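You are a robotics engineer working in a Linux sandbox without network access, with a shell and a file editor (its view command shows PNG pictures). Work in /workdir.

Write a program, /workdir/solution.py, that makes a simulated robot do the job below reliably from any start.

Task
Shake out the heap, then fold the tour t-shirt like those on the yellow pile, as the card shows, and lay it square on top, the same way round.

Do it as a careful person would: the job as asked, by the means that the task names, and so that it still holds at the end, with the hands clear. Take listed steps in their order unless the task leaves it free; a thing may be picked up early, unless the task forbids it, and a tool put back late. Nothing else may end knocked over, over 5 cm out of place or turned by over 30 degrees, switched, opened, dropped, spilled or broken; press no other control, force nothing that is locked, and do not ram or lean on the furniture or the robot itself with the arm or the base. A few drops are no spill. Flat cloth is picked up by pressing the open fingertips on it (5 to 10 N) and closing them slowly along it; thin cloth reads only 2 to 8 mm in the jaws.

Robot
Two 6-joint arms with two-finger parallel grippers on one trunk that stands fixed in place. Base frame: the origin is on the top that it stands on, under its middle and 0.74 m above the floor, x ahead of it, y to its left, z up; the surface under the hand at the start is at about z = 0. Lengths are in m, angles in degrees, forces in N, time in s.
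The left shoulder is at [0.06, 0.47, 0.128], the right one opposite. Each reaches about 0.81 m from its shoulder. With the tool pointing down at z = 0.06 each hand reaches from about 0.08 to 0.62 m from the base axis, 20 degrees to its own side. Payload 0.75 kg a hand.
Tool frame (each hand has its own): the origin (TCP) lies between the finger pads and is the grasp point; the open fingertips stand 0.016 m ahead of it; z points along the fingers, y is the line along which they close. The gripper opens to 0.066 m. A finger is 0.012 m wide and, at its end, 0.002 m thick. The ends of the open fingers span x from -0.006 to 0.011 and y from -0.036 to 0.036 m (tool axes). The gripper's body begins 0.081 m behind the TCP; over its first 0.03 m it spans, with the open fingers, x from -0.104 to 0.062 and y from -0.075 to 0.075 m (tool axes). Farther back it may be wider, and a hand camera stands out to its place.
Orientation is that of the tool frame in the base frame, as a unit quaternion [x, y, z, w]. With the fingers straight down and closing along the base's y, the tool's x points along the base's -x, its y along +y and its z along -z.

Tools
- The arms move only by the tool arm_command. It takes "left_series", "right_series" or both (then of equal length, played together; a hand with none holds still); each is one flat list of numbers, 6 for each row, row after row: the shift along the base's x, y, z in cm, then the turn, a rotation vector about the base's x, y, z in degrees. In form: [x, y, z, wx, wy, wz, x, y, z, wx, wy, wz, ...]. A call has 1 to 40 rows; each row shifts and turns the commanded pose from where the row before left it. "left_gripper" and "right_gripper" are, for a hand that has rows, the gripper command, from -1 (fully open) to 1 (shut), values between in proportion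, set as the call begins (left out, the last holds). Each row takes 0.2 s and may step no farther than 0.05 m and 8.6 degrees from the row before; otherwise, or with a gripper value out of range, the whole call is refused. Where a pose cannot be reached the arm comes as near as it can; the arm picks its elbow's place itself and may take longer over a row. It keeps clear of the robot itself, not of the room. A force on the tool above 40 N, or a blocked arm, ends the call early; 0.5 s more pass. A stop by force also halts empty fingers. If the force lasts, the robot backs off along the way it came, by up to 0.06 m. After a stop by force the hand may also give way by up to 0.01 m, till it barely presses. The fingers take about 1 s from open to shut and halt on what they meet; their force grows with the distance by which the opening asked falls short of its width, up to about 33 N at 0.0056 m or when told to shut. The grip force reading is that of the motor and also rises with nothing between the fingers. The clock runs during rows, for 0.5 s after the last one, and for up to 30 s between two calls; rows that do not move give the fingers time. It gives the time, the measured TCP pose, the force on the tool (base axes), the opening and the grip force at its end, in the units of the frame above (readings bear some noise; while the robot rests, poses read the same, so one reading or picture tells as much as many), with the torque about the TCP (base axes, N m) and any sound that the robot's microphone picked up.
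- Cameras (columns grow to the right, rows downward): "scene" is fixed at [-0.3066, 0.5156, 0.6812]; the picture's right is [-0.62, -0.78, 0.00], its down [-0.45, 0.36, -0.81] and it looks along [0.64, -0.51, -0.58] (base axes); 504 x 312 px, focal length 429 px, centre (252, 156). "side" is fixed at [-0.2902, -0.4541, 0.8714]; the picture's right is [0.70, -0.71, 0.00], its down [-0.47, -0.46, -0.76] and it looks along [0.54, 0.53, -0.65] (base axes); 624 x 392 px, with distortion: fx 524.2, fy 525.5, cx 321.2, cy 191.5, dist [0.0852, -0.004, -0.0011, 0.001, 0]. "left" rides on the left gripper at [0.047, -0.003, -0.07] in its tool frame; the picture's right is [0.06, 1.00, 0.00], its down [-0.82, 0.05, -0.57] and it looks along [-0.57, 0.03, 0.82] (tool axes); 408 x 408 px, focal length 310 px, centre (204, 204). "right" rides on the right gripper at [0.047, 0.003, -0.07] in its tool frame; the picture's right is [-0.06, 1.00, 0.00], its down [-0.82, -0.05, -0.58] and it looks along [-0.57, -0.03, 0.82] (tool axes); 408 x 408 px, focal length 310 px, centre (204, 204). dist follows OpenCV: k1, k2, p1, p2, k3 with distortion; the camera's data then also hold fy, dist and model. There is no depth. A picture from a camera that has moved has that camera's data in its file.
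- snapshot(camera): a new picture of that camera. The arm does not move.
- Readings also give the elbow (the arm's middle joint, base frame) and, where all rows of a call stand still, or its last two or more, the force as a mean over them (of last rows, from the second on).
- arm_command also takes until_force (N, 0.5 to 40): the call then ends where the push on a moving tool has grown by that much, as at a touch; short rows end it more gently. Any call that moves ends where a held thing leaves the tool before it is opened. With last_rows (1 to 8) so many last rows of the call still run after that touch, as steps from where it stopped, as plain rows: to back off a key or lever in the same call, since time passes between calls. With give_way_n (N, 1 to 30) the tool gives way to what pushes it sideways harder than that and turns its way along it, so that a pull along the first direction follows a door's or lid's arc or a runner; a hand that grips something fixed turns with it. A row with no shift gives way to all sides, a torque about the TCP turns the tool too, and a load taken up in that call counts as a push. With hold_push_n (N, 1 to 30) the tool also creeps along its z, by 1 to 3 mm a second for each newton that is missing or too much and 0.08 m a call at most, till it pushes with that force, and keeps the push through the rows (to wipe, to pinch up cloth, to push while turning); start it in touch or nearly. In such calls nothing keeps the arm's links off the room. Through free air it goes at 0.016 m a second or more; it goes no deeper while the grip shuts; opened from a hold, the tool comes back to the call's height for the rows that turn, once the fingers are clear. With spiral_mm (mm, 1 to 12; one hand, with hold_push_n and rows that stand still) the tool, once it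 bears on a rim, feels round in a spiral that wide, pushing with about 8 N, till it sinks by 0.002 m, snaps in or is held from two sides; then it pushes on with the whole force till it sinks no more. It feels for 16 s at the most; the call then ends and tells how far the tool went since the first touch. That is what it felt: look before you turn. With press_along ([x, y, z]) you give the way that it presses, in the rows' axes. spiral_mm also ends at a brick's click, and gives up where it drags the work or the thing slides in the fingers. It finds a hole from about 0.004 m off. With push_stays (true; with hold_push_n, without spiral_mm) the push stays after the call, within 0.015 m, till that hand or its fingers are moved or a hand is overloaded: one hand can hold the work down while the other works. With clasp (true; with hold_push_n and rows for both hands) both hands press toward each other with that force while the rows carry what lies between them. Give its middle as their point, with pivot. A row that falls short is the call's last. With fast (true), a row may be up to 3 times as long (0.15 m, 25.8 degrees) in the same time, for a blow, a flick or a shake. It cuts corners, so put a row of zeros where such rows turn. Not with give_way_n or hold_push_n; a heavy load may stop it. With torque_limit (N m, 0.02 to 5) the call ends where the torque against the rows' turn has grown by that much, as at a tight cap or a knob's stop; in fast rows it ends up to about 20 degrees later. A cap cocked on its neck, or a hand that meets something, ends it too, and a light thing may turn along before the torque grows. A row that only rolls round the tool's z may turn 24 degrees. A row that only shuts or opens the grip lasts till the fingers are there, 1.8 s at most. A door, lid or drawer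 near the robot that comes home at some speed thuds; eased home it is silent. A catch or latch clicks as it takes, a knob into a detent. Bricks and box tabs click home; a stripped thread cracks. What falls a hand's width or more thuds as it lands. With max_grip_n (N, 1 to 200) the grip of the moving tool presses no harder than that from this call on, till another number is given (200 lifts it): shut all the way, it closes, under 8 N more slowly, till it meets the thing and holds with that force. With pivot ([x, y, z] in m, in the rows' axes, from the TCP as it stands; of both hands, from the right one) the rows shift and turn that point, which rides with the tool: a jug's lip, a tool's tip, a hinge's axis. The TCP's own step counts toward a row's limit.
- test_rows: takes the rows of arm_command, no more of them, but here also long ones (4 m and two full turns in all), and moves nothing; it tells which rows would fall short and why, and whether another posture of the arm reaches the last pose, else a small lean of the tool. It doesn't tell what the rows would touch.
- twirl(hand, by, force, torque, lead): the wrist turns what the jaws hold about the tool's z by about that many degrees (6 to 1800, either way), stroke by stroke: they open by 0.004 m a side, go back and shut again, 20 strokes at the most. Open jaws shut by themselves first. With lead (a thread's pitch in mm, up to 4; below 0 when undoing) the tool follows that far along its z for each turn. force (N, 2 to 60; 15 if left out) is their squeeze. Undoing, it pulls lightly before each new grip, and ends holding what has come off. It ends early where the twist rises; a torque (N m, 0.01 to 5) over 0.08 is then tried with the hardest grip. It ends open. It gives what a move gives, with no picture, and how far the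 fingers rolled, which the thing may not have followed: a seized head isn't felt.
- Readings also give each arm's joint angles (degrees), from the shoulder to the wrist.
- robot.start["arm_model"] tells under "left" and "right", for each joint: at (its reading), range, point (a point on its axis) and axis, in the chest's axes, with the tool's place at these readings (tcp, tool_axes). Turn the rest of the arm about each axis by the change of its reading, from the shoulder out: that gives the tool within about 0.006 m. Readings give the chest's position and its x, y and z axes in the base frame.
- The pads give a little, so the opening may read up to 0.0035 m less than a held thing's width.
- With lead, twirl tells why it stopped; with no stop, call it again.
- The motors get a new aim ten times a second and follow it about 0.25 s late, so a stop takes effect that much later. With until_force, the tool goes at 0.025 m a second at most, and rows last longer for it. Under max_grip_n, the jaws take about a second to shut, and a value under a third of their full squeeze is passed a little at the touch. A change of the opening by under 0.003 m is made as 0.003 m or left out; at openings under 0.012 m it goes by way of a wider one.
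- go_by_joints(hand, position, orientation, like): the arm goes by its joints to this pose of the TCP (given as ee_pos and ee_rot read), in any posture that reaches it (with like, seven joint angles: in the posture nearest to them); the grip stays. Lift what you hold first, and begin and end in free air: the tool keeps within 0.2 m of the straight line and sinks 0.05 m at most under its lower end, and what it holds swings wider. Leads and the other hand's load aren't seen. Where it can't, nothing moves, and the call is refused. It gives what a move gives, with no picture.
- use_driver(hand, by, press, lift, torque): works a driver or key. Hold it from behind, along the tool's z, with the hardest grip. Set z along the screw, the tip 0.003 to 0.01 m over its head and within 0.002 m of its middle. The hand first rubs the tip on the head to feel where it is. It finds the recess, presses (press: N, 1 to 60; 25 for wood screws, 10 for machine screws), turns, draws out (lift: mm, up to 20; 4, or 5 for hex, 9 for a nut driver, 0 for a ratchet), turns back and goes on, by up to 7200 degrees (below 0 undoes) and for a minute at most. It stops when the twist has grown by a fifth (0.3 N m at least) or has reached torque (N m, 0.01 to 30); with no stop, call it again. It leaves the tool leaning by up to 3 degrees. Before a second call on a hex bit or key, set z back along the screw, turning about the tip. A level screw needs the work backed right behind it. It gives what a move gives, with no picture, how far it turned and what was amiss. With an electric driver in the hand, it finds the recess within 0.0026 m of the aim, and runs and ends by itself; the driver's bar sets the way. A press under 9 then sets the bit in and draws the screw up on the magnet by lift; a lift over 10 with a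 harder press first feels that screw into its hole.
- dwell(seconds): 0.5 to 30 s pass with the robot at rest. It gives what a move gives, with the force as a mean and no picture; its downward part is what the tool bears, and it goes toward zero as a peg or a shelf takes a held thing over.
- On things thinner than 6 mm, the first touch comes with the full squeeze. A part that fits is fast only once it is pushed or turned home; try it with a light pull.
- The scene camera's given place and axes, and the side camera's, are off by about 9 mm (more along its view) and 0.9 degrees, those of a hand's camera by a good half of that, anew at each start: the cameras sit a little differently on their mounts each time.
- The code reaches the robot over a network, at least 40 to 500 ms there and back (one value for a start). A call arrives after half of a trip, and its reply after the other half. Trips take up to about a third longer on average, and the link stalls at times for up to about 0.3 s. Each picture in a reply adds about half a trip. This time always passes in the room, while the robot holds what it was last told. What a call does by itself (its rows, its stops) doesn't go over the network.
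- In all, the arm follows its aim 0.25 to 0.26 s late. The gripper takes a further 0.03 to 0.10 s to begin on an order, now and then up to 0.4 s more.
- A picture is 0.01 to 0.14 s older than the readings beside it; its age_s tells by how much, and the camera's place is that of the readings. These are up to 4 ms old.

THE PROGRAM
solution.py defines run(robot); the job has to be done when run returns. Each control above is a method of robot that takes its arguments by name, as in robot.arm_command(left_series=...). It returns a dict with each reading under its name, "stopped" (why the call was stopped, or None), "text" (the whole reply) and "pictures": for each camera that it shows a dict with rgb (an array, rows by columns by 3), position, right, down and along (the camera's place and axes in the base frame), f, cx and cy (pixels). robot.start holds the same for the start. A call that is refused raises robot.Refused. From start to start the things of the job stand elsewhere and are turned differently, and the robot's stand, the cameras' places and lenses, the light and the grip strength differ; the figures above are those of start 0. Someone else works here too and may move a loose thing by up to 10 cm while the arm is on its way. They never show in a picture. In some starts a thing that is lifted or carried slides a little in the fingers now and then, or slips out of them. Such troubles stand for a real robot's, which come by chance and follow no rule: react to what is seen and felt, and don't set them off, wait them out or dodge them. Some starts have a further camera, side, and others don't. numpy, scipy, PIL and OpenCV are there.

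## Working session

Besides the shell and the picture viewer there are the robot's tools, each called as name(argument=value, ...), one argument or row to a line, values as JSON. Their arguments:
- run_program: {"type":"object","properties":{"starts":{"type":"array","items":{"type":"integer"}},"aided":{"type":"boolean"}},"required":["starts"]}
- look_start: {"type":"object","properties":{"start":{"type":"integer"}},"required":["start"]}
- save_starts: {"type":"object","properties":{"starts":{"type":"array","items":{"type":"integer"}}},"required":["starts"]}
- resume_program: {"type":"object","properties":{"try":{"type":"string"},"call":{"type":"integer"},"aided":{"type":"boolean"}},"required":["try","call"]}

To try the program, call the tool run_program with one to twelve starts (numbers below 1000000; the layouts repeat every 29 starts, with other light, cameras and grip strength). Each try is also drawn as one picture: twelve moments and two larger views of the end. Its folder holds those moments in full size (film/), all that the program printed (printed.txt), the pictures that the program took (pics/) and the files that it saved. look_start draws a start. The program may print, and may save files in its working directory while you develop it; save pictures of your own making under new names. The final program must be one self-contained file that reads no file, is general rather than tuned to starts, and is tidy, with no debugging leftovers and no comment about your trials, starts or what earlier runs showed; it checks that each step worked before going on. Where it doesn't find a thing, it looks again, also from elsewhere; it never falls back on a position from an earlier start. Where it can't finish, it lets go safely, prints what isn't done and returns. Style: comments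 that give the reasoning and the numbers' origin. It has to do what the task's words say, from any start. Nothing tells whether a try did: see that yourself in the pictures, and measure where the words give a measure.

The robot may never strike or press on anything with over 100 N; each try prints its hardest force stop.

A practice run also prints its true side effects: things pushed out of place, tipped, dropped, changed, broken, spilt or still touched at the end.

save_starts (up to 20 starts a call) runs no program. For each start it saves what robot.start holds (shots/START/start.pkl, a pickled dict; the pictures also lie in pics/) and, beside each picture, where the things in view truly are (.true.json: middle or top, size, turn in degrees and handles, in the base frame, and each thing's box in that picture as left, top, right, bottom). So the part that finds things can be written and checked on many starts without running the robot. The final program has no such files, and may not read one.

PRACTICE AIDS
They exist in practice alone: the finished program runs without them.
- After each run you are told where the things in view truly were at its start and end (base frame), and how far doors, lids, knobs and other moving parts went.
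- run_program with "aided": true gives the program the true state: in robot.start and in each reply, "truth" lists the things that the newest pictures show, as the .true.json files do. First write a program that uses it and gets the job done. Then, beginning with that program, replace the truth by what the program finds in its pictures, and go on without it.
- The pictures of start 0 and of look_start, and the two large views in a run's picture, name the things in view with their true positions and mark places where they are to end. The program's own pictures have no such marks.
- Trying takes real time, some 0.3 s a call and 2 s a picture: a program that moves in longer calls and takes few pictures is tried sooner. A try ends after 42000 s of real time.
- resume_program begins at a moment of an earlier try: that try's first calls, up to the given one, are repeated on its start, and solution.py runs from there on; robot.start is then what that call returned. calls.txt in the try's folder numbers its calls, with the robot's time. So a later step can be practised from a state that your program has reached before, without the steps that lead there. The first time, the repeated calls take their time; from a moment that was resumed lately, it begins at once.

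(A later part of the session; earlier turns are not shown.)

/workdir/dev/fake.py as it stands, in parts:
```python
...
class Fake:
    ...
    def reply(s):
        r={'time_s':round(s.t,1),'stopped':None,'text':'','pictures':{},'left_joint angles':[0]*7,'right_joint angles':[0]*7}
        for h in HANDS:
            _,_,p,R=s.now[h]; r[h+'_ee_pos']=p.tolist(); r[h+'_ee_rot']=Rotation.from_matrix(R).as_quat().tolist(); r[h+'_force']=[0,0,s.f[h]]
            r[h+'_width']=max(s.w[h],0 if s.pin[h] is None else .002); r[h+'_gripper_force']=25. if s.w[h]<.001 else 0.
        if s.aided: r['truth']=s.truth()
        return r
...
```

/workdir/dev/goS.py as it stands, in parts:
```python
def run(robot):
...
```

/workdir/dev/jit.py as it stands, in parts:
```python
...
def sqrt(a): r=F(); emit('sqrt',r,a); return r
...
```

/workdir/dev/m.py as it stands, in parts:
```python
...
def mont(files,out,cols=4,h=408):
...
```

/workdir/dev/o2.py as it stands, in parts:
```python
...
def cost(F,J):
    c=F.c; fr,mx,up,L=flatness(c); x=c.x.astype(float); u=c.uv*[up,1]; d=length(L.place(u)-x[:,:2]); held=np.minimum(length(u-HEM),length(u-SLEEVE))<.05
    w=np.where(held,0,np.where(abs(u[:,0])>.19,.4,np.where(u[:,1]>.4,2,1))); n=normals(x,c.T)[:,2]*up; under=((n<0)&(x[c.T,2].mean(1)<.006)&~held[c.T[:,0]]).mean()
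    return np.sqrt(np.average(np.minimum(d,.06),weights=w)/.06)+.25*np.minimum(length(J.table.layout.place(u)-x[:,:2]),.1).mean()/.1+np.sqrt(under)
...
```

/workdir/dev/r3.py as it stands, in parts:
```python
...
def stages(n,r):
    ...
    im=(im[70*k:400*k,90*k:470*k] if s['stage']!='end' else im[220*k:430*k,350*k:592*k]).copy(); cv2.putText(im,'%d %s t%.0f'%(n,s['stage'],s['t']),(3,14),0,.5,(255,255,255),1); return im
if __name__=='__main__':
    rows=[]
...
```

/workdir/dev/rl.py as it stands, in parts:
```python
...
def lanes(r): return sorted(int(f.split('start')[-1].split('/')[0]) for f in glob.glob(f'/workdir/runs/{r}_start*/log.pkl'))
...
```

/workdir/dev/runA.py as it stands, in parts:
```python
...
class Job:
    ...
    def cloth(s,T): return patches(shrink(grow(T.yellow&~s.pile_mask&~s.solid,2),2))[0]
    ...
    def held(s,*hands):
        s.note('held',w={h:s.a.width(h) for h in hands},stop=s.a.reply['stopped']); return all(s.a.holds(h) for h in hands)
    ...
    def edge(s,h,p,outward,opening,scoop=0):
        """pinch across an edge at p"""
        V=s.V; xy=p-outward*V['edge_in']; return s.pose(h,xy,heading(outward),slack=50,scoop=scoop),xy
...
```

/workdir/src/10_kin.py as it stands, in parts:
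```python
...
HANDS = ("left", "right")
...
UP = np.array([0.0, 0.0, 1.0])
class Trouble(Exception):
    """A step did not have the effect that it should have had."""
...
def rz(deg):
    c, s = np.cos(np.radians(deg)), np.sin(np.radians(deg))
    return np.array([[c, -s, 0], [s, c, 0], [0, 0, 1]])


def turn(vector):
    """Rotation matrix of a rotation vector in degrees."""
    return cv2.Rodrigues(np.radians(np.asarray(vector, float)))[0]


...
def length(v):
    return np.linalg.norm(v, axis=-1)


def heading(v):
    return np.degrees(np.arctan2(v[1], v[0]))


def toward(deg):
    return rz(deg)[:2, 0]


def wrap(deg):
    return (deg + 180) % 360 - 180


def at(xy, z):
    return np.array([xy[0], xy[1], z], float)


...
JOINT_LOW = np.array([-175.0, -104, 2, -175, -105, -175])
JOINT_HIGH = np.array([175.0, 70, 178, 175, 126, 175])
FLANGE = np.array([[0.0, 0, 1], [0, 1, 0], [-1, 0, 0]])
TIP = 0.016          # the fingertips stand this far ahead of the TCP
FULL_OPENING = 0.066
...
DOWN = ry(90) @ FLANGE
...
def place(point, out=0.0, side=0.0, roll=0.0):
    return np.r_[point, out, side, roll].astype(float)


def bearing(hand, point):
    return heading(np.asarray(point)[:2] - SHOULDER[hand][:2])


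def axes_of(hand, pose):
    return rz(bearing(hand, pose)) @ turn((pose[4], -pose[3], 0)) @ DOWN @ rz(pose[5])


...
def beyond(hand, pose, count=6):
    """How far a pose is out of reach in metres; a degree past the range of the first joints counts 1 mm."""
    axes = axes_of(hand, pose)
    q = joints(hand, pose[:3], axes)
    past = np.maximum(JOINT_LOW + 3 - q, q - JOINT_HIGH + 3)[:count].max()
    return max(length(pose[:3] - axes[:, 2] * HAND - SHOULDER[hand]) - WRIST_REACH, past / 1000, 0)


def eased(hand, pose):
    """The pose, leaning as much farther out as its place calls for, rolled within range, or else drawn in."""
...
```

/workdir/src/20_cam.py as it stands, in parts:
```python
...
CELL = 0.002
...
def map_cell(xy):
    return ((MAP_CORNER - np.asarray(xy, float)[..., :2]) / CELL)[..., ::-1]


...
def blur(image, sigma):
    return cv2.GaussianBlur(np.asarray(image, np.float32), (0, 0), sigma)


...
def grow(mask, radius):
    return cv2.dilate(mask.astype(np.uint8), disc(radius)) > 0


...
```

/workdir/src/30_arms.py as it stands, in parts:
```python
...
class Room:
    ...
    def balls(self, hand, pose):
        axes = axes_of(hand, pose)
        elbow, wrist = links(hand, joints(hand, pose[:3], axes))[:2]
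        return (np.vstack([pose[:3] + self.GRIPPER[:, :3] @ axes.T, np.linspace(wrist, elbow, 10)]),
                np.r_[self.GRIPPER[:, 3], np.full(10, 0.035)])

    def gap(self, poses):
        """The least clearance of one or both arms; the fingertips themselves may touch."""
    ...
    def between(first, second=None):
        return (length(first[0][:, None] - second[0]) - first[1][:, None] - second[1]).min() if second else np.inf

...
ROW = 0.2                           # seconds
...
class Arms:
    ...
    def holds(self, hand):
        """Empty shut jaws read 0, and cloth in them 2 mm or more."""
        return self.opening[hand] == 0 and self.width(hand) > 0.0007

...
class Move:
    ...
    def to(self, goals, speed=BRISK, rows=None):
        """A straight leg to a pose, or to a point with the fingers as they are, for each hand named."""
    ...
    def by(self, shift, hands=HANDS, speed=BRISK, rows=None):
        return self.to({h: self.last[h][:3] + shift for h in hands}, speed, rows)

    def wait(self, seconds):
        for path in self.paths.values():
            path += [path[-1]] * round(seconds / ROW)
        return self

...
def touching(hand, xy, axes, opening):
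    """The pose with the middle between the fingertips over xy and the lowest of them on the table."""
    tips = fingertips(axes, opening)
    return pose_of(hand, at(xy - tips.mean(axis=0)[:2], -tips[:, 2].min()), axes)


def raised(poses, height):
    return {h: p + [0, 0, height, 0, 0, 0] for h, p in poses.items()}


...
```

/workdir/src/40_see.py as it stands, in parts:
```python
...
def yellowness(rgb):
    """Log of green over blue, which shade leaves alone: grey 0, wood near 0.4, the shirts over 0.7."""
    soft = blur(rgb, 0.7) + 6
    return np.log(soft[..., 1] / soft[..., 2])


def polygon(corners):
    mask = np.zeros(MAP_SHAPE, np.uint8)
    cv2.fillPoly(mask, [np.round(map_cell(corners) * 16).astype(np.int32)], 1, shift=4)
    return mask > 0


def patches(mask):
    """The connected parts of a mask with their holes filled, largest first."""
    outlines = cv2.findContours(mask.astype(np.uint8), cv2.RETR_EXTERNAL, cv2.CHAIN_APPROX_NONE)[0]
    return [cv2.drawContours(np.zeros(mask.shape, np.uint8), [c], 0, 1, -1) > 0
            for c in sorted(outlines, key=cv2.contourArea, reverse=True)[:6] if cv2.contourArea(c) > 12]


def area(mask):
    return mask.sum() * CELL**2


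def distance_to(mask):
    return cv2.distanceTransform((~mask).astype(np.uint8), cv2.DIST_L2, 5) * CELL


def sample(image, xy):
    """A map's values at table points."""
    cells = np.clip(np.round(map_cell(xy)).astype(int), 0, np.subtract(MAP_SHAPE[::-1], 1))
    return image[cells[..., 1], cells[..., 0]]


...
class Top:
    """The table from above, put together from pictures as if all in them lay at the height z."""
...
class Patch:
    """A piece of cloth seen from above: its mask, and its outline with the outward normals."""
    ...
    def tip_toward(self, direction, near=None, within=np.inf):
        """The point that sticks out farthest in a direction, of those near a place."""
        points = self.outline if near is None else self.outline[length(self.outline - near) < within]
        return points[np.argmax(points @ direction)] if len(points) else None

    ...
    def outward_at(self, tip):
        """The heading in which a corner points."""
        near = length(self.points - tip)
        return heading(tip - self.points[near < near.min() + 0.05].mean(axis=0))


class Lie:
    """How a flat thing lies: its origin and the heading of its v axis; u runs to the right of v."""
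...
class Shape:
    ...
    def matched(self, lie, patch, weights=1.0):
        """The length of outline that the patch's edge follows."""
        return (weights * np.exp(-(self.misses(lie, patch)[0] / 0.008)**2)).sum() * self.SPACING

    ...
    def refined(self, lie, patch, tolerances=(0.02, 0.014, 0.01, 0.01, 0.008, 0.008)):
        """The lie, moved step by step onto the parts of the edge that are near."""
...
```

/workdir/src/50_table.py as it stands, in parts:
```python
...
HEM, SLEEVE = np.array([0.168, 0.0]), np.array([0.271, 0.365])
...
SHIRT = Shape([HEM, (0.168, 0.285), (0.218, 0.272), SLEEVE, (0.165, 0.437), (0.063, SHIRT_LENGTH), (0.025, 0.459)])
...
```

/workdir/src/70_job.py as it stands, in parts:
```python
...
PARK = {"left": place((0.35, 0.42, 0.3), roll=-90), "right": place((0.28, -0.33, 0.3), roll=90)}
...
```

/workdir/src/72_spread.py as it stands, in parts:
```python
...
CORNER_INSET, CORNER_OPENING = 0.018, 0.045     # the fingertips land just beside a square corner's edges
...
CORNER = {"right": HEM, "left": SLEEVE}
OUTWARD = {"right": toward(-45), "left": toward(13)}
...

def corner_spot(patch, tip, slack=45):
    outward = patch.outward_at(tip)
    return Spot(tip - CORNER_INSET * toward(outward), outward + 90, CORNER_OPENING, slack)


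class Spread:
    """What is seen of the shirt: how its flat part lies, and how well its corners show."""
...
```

View /workdir/view/a.jpg

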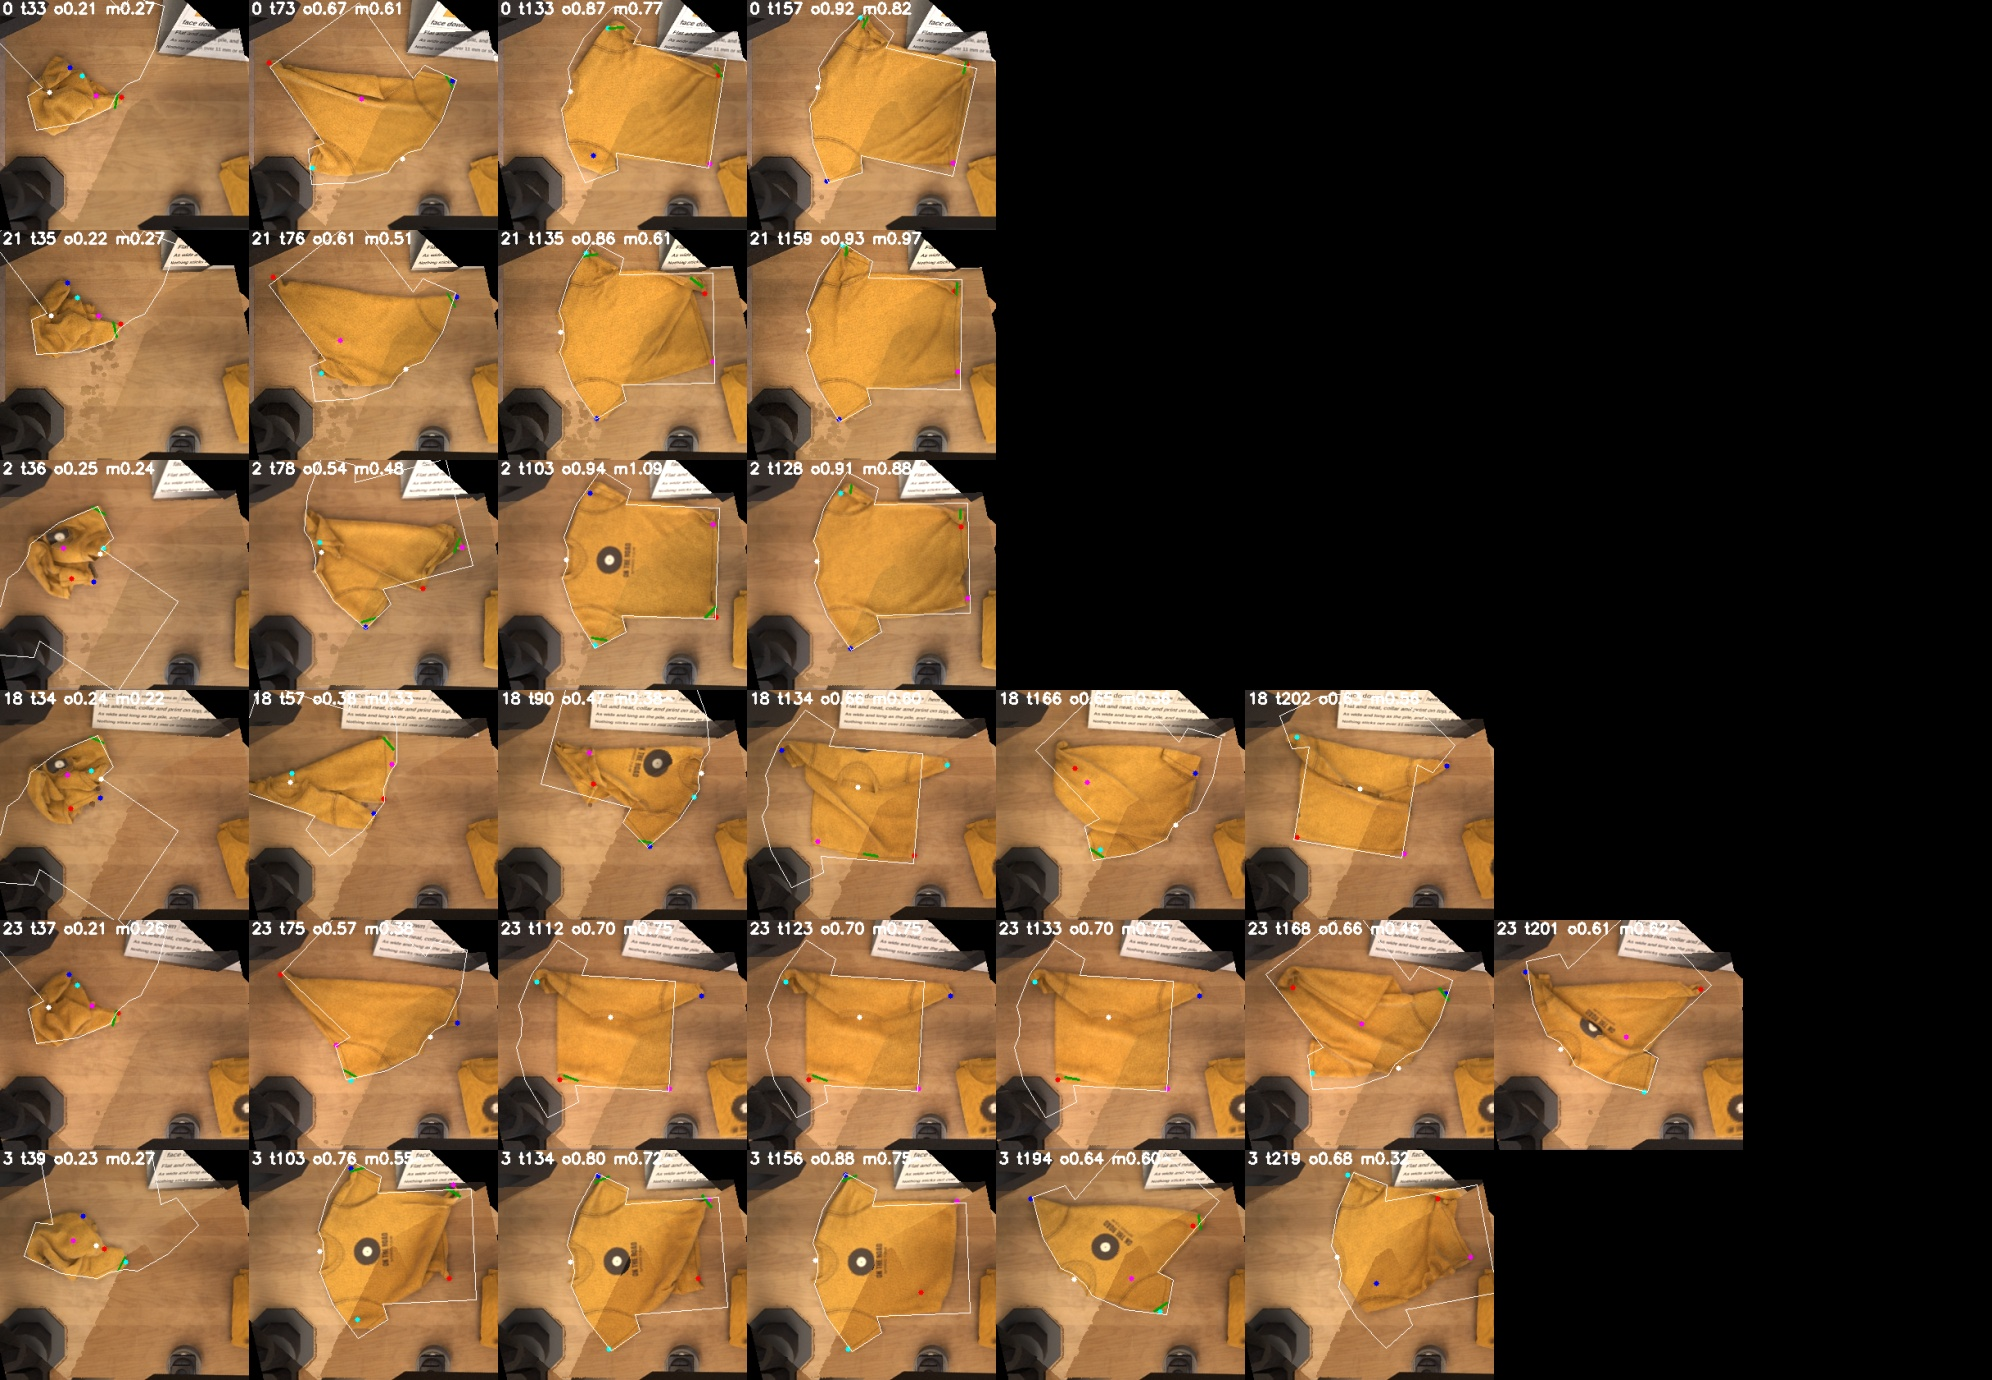

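```bash
cd /workdir; cp -r src /workdir/src_B; sed -i 's/JOINT_HIGH = np.array(\[175.0, 70, 178, 175, 126, 175\])/JOINT_HIGH = np.array([175.0, 70, 153, 175, 126, 175])/' src/10_kin.py
python3 - <<'E'
import pickle
s=pickle.load(open('/workdir/shots/0/start.pkl','rb'))
print([ (j['range']) for j in s['arm_model']['left']['joints']] if 'joints' in s['arm_model']['left'] else s['arm_model']['left'])
E
cat > src/60_hands.py <<'E'
# ---------------------------------------------------------------- pinching

PRESS = 0.003       # aiming this far under the table makes the soft joints press with 5 to 10 N
RELEASE = 0.03      # wider open, low fingers would drag the cloth apart
COMB = 0.03         # takes the rear one of the opened fingers past the flap that they held
STILL_CLOSE = False


class Spot:
    """A pinch: one fingertip lands on the cloth at inner, the other one the opening farther outward.

    The closing line may be skewed from that heading by the angles given, at a cost.
    """

    def __init__(self, inner, outward, opening, skews):
        self.inner, self.outward, self.opening, self.skews = np.asarray(inner, float), outward, opening, skews
        self.unroll = 0.0      # by how much the wrist will have to roll back afterwards

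    def choices(self, room, hand):
        """Poses for the pinch with their cost, best first.

        Both fingertips have to bear, so the tool may lean about its closing line only.
        """
        found = []
        for skew in self.skews:
            middle = self.inner + toward(self.outward + skew) * self.opening / 2
            for flip in (-90, 90):
                upright = rz(self.outward + skew + flip) @ DOWN
                for lean in range(-36, 37, 6):
                    pose = touching(hand, middle, turn(upright[:, 1] * lean) @ upright, self.opening)
                    if abs(pose[5]) < 166 and beyond(hand, pose) == 0 and room.gap({hand: pose}) > room.MARGIN:
                        later = abs(pose[5] + skew - self.unroll)
                        winding = 0.05 * (abs(pose[5]) + later) + max(later - 160, 0)
                        found.append((abs(skew) + 0.7 * abs(lean) + winding, pose))
        return sorted(found, key=lambda f: f[0])


def edge_spot(point, outward, grip, slack=30):
    """A pinch across an edge, which lifts it as a small flap and leaves no lasting crease.

    One fingertip lands by grip inside the edge, the other one clear of it.
    """
    return Spot(point - toward(outward) * grip, outward, min(grip + 0.01, FULL_OPENING), range(-slack, slack + 1, 15))


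CORNER_GRIP, CORNER_OPENING = 0.024, 0.034


def corner_spot(tip, pointing, line=None):
    """A pinch across the edge at a corner; at best square to the line to the other hand, if that is given."""
    outward = pointing if line is None else pointing + wrap(2 * (line + 90 - pointing)) / 2
    skews = [s for s in range(-165, 166, 15) if abs(outward + s - pointing) <= 75]
    return Spot(tip - CORNER_GRIP * toward(pointing), outward, CORNER_OPENING, skews)


def bound_for(spots, ends):
    """Tell the spots of both hands where they will be carried to."""
    turned = wrap(heading(ends["left"] - ends["right"]) - heading(spots["left"].inner - spots["right"].inner))
    for hand, spot in spots.items():
        spot.unroll = turned - bearing(hand, ends[hand]) + bearing(hand, spot.inner)
    return spots


def pinch_poses(room, spots):
    """The best poses for one hand's spot or both hands' spots, or None if there are none."""
    options = [[(cost, h, pose, room.balls(h, pose)) for cost, pose in s.choices(room, h)] for h, s in spots.items()]
    for choice in sorted(itertools.product(*options), key=lambda c: sum(option[0] for option in c)):
        if room.between(*(option[3] for option in choice)) > room.MARGIN:
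            return {hand: pose for _, hand, pose, _ in choice}
    return None


class Hands:
    """Pinching cloth, carrying it and letting it go."""

    def __init__(self, arms):
        self.arms = arms
        self.pinched, self.held = {}, {}      # the poses and the fingertips' places at the last pinch

    def pinch(self, spots, z=0.0):
        """Press the open fingertips on the cloth and shut them; a hand with no spot keeps out of the way."""
        arms = self.arms
        poses = pinch_poses(arms.room, spots)
        if poses is None:
            raise Trouble("the cloth is out of reach")
        poses = raised(poses, z)
        idle = {h: PARK[h] for h in HANDS if h not in spots and not arms.holds(h)}
        move = arms.move().to({**idle, **raised(poses, 0.09)}).to(raised(poses, 0.012), rows=2)
        move.to(raised(poses, 0.001 - PRESS), rows=1).wait(ROW)
        if move.run({h: s.opening for h, s in spots.items()}):
            raise Trouble("a hand met something on its way to the cloth")
        # The fingers need 0.3 s to begin and shut at their full opening a second; meanwhile they sink on.
        seconds = 0.3 + max(s.opening for s in spots.values()) / FULL_OPENING
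        if STILL_CLOSE:
            arms.move().to(raised(poses, -PRESS), rows=1).run()
            arms.move().wait(ROW).run({h: 0 for h in spots})
        else:
            arms.move().to(raised(poses, -PRESS - 0.0005), rows=round(seconds / ROW)).run({h: 0 for h in spots})
        self.pinched = dict(arms.pose)
        self.held = {h: (p[:3] + TIP * axes_of(h, p)[:, 2])[:2] for h, p in self.pinched.items()}
        self.check(*spots)

    def check(self, *hands):
        if self.arms.reply["stopped"] or not all(map(self.arms.holds, hands)):
            raise Trouble(self.arms.reply["stopped"] or "the cloth is not held")

    def skew(self, hand, line):
        """By how much the closing line at the pinch was off square to a heading."""
        return wrap(2 * (heading(axes_of(hand, self.pinched[hand])[:, 1]) - line - 90)) / 2

    def carrying(self, hand, xy, z, turned=0.0, lean=(0.0, 0.0)):
        """The pose with the fingertips at xy and z, turned by so much since the pinch.

        lean is the way in which the fingers point, seen from above, times their angle from upright.
        """
        first = self.pinched[hand]
        roll = np.clip(first[5] + bearing(hand, xy) - bearing(hand, first) - turned, -165, 165)
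        pose = eased(hand, place(at(xy, z + TIP), *(lean @ rz(bearing(hand, xy))[:2, :2]), roll))
        pose[:3] += TIP * (-UP - axes_of(hand, pose)[:, 2])
        return pose

    def pair(self, centre, way, span, z, tilt=0.0, lean=(0.0, 0.0), squared=1.0):
        """Poses for both hands, the left one lying toward way from the right one and higher by tilt.

        The share squared of the pinches' skew is rolled out, so that the jaws lie flat on hanging cloth.
        """
        line, half = heading(self.held["left"] - self.held["right"]), np.sqrt(span**2 - tilt**2) * toward(way) / 2
        return {h: self.carrying(h, centre + k * half, z + k * tilt / 2,
                                 wrap(way - line) - squared * self.skew(h, line), lean)
                for h, k in zip(HANDS, (1, -1))}

    def let_go(self, hands=HANDS, onward=None):
        """Open a little and draw the fingers back off the cloth, after combing its flap flat if a heading is given."""
        arms = self.arms
        low = [h for h in hands if arms.pose[h][2] < 0.14 or arms.opening[h] == 0]
        if low:
            move = arms.move().wait(ROW)
            if onward is not None and COMB:
                move.wait(ROW).by(at(COMB * toward(onward), 0), low, rows=2)
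            move.to({h: move.last[h][:3] - 0.05 * axes_of(h, arms.pose[h])[:, 2] for h in low}, rows=2)
            move.by(UP * 0.07, low, rows=1).run({h: max(arms.opening[h], RELEASE) for h in low})
E
cat > dev/ds.py <<'E'
# dataset of spreading looks with truth
from r3 import *
def dataset(rounds=('009',),stage='spread'):
    f='/tmp/ds_%s_%s.pkl'%('_'.join(rounds),stage)
    if os.path.exists(f): return pickle.load(open(f,'rb'))
    D=[]
    for r in rounds:
        for n in lanes(r):
            for s in stages(n,r):
                P=[p for p in s['P'] if p.name in HANDS]
                if s['stage']!=stage or len({p.name for p in P})<2 or not s['tr']: continue
                T=Top([(p,yellowness(p.rgb)-s['wood'][p.name]) for p in P],.003); m=[m for m in patches(T.yellow) if sample(grow(m,25),np.array(s['tr']['centre']))]
                if not m: continue
                T.rgb=T.rgb.clip(0,255).astype(np.uint8); D.append(dict(r=r,n=n,t=s['t'],tr=s['tr'],mask=m[0],T=T))
    pickle.dump(D,open(f,'wb')); return D
if __name__=='__main__': print(len(dataset(tuple(sys.argv[1:]))))
E
cd dev; python3 - <<'E'
import re
s=open('/workdir/src/72_spread.py').read()
s=s.replace('''def corner_spot(patch, tip, slack=45):
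    outward = patch.outward_at(tip)
    return Spot(tip - CORNER_INSET * toward(outward), outward + 90, CORNER_OPENING, slack)


''','')
open('/workdir/src/72_spread.py','w').write(s)
E
time python3 ds.py 009; cat cov.py | head -30
```

```text
{'at': [35.3, -16.83, 0.01, 85.27, -0.02, 112.48, 35.12], 'range': [[-175.0, 175.0], [-104.0, 70.0], [0.0, 0.0], [2.0, 178.0], [-175.0, 175.0], [-105.0, 126.0], [-175.0, 175.0]], 'point': [[0.06, 0.47, -0.048], [0.06, 0.47, 0.0], [0.06, 0.47, 0.0], [0.0356, 0.4872, 0.3044], [0.1875, 0.3798, 0.3779], [0.2634, 0.326, 0.4146], [0.262, 0.327, 0.3099]], 'axis': [[0.0, 0.0, -1.0], [0.5779, 0.8161, 0.0], [0.0, 0.0, 0.0], [0.5779, 0.8161, 0.0], [-0.7591, 0.5375, -0.3674], [0.5778, 0.8162, 0.0003], [0.0131, -0.0096, 0.9999]], 'slides': [False, False, False, False, False, False, False], 'tcp': [0.2608, 0.3279, 0.2149], 'tool_axes': [[-0.9999, 0.0021, 0.0123], [0.0022, 1.0, 0.0096], [-0.0123, 0.0096, -0.9999]]}
69
from rl import *
G=[e for e in L(0) if e[0]=='snapshot' and e[3]['camera']=='left']
red=np.median([e[4]['pictures']['left']['rgb'][...,0] for e in G[:6]],axis=0); free=shrink(red>75,8); free[:135]=True; free[:4]=0;free[-4:]=0;free[:,:4]=0;free[:,-4:]=0
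cv2.imwrite('../view/b.png',free*255)
P=np.stack(np.meshgrid(np.arange(-.07,.64,.015),np.arange(-.12,.53,.015)),-1).reshape(-1,2); P=P[(length(P)>.06)&(length(P-[.06,.47])>.11)&~((P[:,0]>.53)&(P[:,1]<.15))&~((P[:,0]<.05)&(P[:,1]<.12))&~((P[:,0]>.55)&(P[:,1]>.4))]; P=np.c_[P,P[:,0]*0]
def caps(h,pose):
    A=axes_of(h,pose); e,w=links(h,joints(h,pose[:3],A))[:2]; p=pose[:3]
    return [(SHOULDER[h]*[1,1,0],SHOULDER[h],.07),(SHOULDER[h],e,.045),(e,w,.04),(w,p-A[:,2]*.1,.045),(p+A@[0,-.06,-.09],p+A@[0,.06,-.09],.03),(p+A@[.05,0,-.07],p+A@[-.09,0,-.1],.03),(p-A[:,2]*.06,p,.04)]
def vis(h,pose,obs):
    A=axes_of(h,pose); c=pose[:3]+A@MOUNT[h][0]; q=(P-c)@(A@MOUNT[h][1]); px=(q[:,:2]/np.maximum(q[:,2:],.01)*310+204).astype(int); ok=(px>=0).all(1)&(px<408).all(1); ok[ok]=free[px[ok,1],px[ok,0]]
    d=unit(P-c)
    for a,b,r in obs:
        for t in np.linspace(0,1,6):
            m=a+(b-a)*t-c; s=d@m; ok&=(m@m-s*s>r*r)|(s<0)|(s>length(P-c))
    return ok*(1-.35*length((P-c)[:,:2])/c[2])*(1-.25*(length(P-c)-.5))
post=[(np.zeros(3),UP*.7,.025)]
def score(x,mode):
    l,r=x[:6],x[6:]; cl,cr=caps('left',l),caps('right',r); pen=0
    for h,p in(('left',l),('right',r))[:mode]:
        A=axes_of(h,p); pen+=beyond(h,p)*30+max(0,length(p[:3]-A[:,2]*HAND-SHOULDER[h])-.57)*30+max(0,abs(p[5])-165)*.05+max(0,25-joints(h,p[:3],A)[4])*.05+max(0,.17-length(p[:2]))*9+max(0,abs(p[4])-25)*.02
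    if mode==1: 
        w=(P[:,0]>.03)&(P[:,1]<.47)&(P[:,0]<.5)&(P[:,1]>-.05); return vis('left',l,post+cl[:3])[w].mean()-pen
    pen+=max(0,.27-length(l[:3]-r[:3]))*9
    return np.maximum(vis('left',l,post+cr+cl[:3]),vis('right',r,post+cl+cr[:3])).mean()-pen
rng=np.random.default_rng(int(sys.argv[1])); S=np.array([.05,.05,.05,12,10,25]*2); ims=[]
for mode in(2,1):
  for k in range(3):
    x=np.r_[.33,.3,.5,35,0,rng.choice([-160,-90,0,90,160]),.25,-.05,.5,50,0,rng.choice([160,-160,90])]; s=score(x,mode)
    for i in range(2500):
        y=x+S*rng.normal(size=12)*(rng.random(12)<.3)*rng.choice([1,.3]); t=score(y,mode)
real	0m7.735s
user	0m5.674s
sys	0m1.345s
```

```bash
cd /workdir/dev; cat > t2.py <<'E'
# candidates of the fit, with features and truth label
from ds import *
import multiprocessing as mp
def cands(patch):
    self=SHIRT; middle,found=self.points.mean(axis=0),[]
    points,normals=patch.edge[::3],patch.normals[::3]; bins=np.arange(-0.24,0.241,0.008)
    for way in range(0,360,4):
        axes=Lie((0,0),way).axes; i,j=np.nonzero(normals@axes@self.normals.T>0.97)
        votes=points[i]-(self.points[j]-middle)@axes.T-patch.centre
        counts=blur(np.histogram2d(*votes.T,bins=(bins,bins),weights=self.telling[j])[0],0.7)
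        peak=bins[list(np.unravel_index(counts.argmax(),counts.shape))]+0.004
        found.append((counts.max(),Lie(patch.centre+peak-axes@middle,way)))
    return [self.refined(l,patch) for _,l in sorted(found,key=lambda f:-f[0])[:60]]
def dists(lie,tr):
    c=np.array(tr['own_corners']+[tr['neck']])[:,:2]; o=[]
    for s in(1,-1):
        T=lie.place(np.array([HEM*(s,1),HEM*(-s,1),SLEEVE*(-s,1),SLEEVE*(s,1),(0,.45)])); o.append(length(T-c))
    return min(o,key=lambda d:np.minimum(d,.1).sum())
def one(d):
    p=Patch(d['mask'],d['T']); o=[]
    for l in cands(p):
        poly=polygon(l.place(SHIRT.corners)); out=distance_to(poly)[p.mask]; e=dists(l,d['tr'])
        o.append(dict(lie=l,m=SHIRT.matched(l,p),mt=SHIRT.matched(l,p,SHIRT.telling),out=(out>.012).sum()*CELL**2,out2=np.clip((out-.008)/.03,0,1).sum()*CELL**2,outmax=out.max(),e=e,ok=bool((e<.05).sum()>=3 or (e<.035).sum()>=2)))
    return o
if __name__=='__main__':
    D=dataset(('009',))
    with mp.Pool(2) as P: C=P.map(one,D)
    pickle.dump(C,open('/tmp/cands.pkl','wb'))
    for name,f in [('8',lambda c:c['mt']-8*c['out']),('25',lambda c:c['mt']-25*c['out']),('50',lambda c:c['mt']-50*c['out']),('o2 25',lambda c:c['mt']-25*c['out2']),('o2 40',lambda c:c['mt']-40*c['out2']),('max',lambda c:c['mt']-15*c['out']-1.5*c['outmax'])]:
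        B=[max(c,key=f) for c in C]; print(name,sum(b['ok'] for b in B),'of',sum(any(k['ok'] for k in c) for c in C))
    f=lambda c:c['mt']-25*c['out']
    R=sorted([(f(b)+2.5*area(d['mask']),d,b,any(k['ok'] for k in c)) for d,c in zip(D,C) for b in [max(c,key=f)]],key=lambda r:r[0])
    print(' | '.join('%.2f %d/%.0f %s%s'%(v,d['n'],d['t'],'ok' if b['ok'] else 'BAD','' if a else '-') for v,d,b,a in R))
E
time python3 t2.py
```

```text
8 42 of 53
25 41 of 53
50 44 of 53
o2 25 42 of 53
o2 40 44 of 53
max 45 of 53
0.15 6/146 ok | 0.27 8/36 BAD- | 0.30 1/39 BAD- | 0.31 18/34 BAD- | 0.31 5/38 BAD- | 0.32 6/37 BAD- | 0.32 23/37 BAD- | 0.33 2/36 BAD- | 0.33 0/33 BAD- | 0.33 21/35 BAD- | 0.34 28/33 BAD- | 0.36 3/39 BAD- | 0.37 1/71 BAD | 0.38 11/34 BAD- | 0.43 18/57 BAD- | 0.47 28/208 BAD | 0.48 5/79 BAD- | 0.49 23/75 BAD | 0.55 18/90 ok | 0.57 18/134 BAD | 0.57 18/202 ok | 0.58 1/128 BAD- | 0.58 18/166 BAD- | 0.58 3/219 BAD | 0.59 8/193 BAD | 0.64 28/174 BAD | 0.64 28/88 ok | 0.65 23/168 ok | 0.65 5/178 BAD | 0.65 5/116 ok | 0.66 2/78 ok | 0.66 23/112 BAD | 0.66 23/133 BAD | 0.67 23/123 BAD | 0.67 6/101 BAD | 0.68 21/76 ok | 0.69 11/72 ok | 0.70 5/218 ok | 0.73 11/97 ok | 0.75 11/121 ok | 0.80 0/73 ok | 0.81 3/194 ok | 0.82 23/201 ok | 0.82 1/165 ok | 0.83 1/107 ok | 0.83 3/103 ok | 0.85 11/148 ok | 0.85 28/67 ok | 0.88 11/211 ok | 0.89 11/172 ok | 0.89 8/135 ok | 0.90 28/108 ok | 0.91 21/135 ok | 0.92 28/146 ok | 0.94 5/153 ok | 0.95 0/133 ok | 0.95 8/81 ok | 0.96 1/191 ok | 1.00 3/134 ok | 1.01 6/199 ok | 1.05 3/156 ok | 1.06 0/157 ok | 1.11 2/128 ok | 1.12 1/218 ok | 1.13 8/215 ok | 1.17 6/122 ok | 1.18 6/227 ok | 1.19 21/159 ok | 1.25 2/103 ok
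real	0m12.862s
user	0m22.192s
sys	0m0.307s
```

```bash
cd /workdir/dev; cat > t3.py <<'E'
from ds import *
D=dataset(('009',)); C=pickle.load(open('/tmp/cands.pkl','rb')); f=lambda c:c['mt']-15*c['out']-1.5*c['outmax']; ims=[]
def pic(d,lies,txt):
    im=d['T'].rgb[...,::-1].copy(); q=lambda p:tuple(map_cell(p).round().astype(int).tolist())
    for l,col in lies: cv2.polylines(im,[np.array([q(p) for p in l.place(SHIRT.corners)])],True,col,1)
    for i,c in enumerate(d['tr']['own_corners']+[d['tr']['neck']]): cv2.circle(im,q(c),3,[(0,0,255),(255,0,255),(255,0,0),(255,255,0),(255,255,255)][i],-1)
    im=im[70:400,70:450].copy(); cv2.putText(im,txt,(3,16),0,.6,(255,255,255),2); return im
if __name__=='__main__':
  for d,c in zip(D,C):
    b=max(c,key=f); v=f(b)+2.5*area(d['mask']); ok=[k for k in c if k['ok']]
    if not b['ok'] and v>.3 and d['t']>45:
        g=max(ok,key=f) if ok else None
        ims.append(pic(d,[(b['lie'],(255,255,255))]+([(g['lie'],(0,255,0))] if g else []),'%d/%.0f %.2f vs %.2f'%(d['n'],d['t'],v,f(g)+2.5*area(d['mask']) if g else -1)))
  mont(ims,'/workdir/view/a.jpg',5,300)
E
python3 t3.py
```

```text
(no output)
```

View /workdir/view/a.jpg

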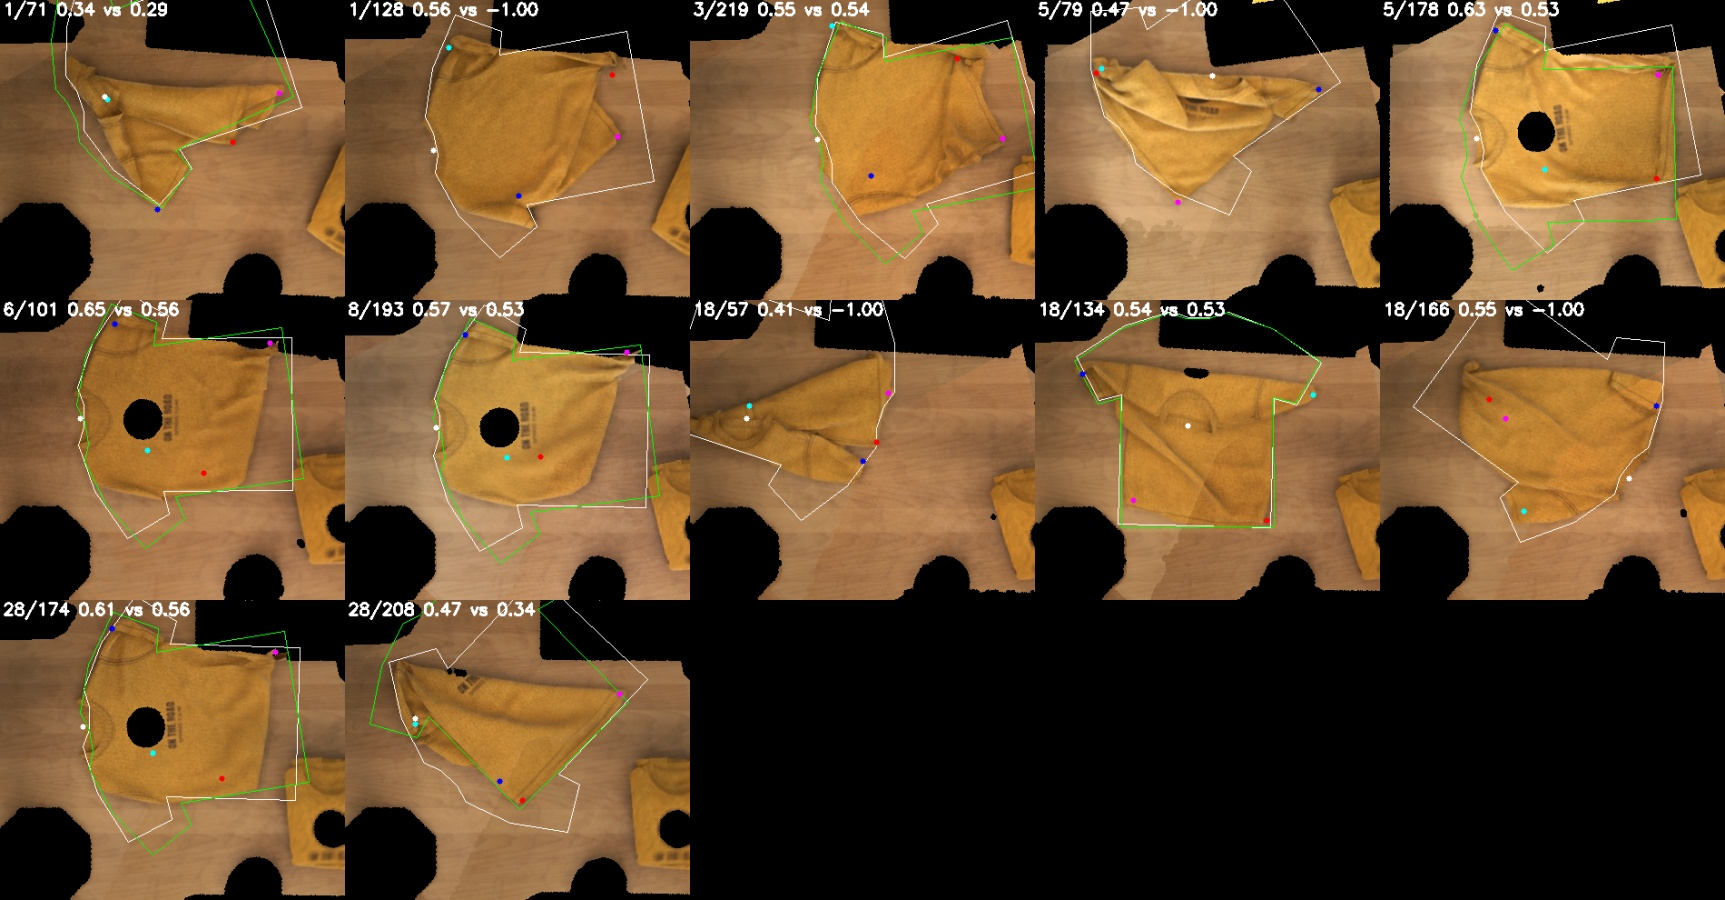

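```bash
cd /workdir/dev; cat > t4.py <<'E'
from t3 import *
rows=[]
for d,c in zip(D,C):
    b=max(c,key=f); v=f(b)+2.5*area(d['mask'])
    if v<.5: continue
    p=Patch(d['mask'],d['T']); lie=b['lie']; tc=np.array(d['tr']['own_corners'])[:,:2]
    for hand,side in itertools.product(HANDS,(1,-1)):
        due=lie.place(CORNER[hand]*(side,1)); o=lie.axes@(OUTWARD[hand]*(side,1)); tip=p.tip_toward(o,due,.09)
        if tip is None: continue
        ring=np.array([toward(a) for a in range(0,360,4)]); ang=[4*sample(p.mask,tip+r*ring).sum() for r in(.02,.035,.05)]
        e=length(tc[:2] -tip).min() if hand=='right' else length(tc[2:]-tip).min()
        rows.append((hand,e,length(tip-due),*ang,wrap(p.outward_at(tip)-heading(o)),d['n'],d['t'],side,tip,d))
import matplotlib
E
sed -i '$d' t4.py; cat >> t4.py <<'E'
ims=[]
for hand in('right',):
  R=sorted([r for r in rows if r[0]==hand],key=lambda r:r[2])
  for r in R[:96]:
    d=r[-1]; c=map_cell(r[-2]).round().astype(int); im=cv2.resize(d['T'].rgb[c[1]-32:c[1]+32,c[0]-32:c[0]+32,::-1],(128,128),interpolation=cv2.INTER_CUBIC)
    for i,k in enumerate(d['tr']['own_corners']): cv2.circle(im,tuple(((map_cell(k)-c)*2+64).round().astype(int).tolist()),2,[(0,0,255),(0,0,255),(255,0,0),(255,0,0)][i],-1)
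    cv2.putText(im,'d%.0f e%.0f %+.0f'%(r[2]*1e3,r[1]*1e3,r[6]),(1,11),0,.4,(255,255,255),1); cv2.putText(im,'%d %d %d'%r[3:6],(1,124),0,.42,(255,255,255),1); ims.append(im)
mont(ims,'/workdir/view/a.jpg',14,128)
E
python3 t4.py
```

```text
(no output)
```

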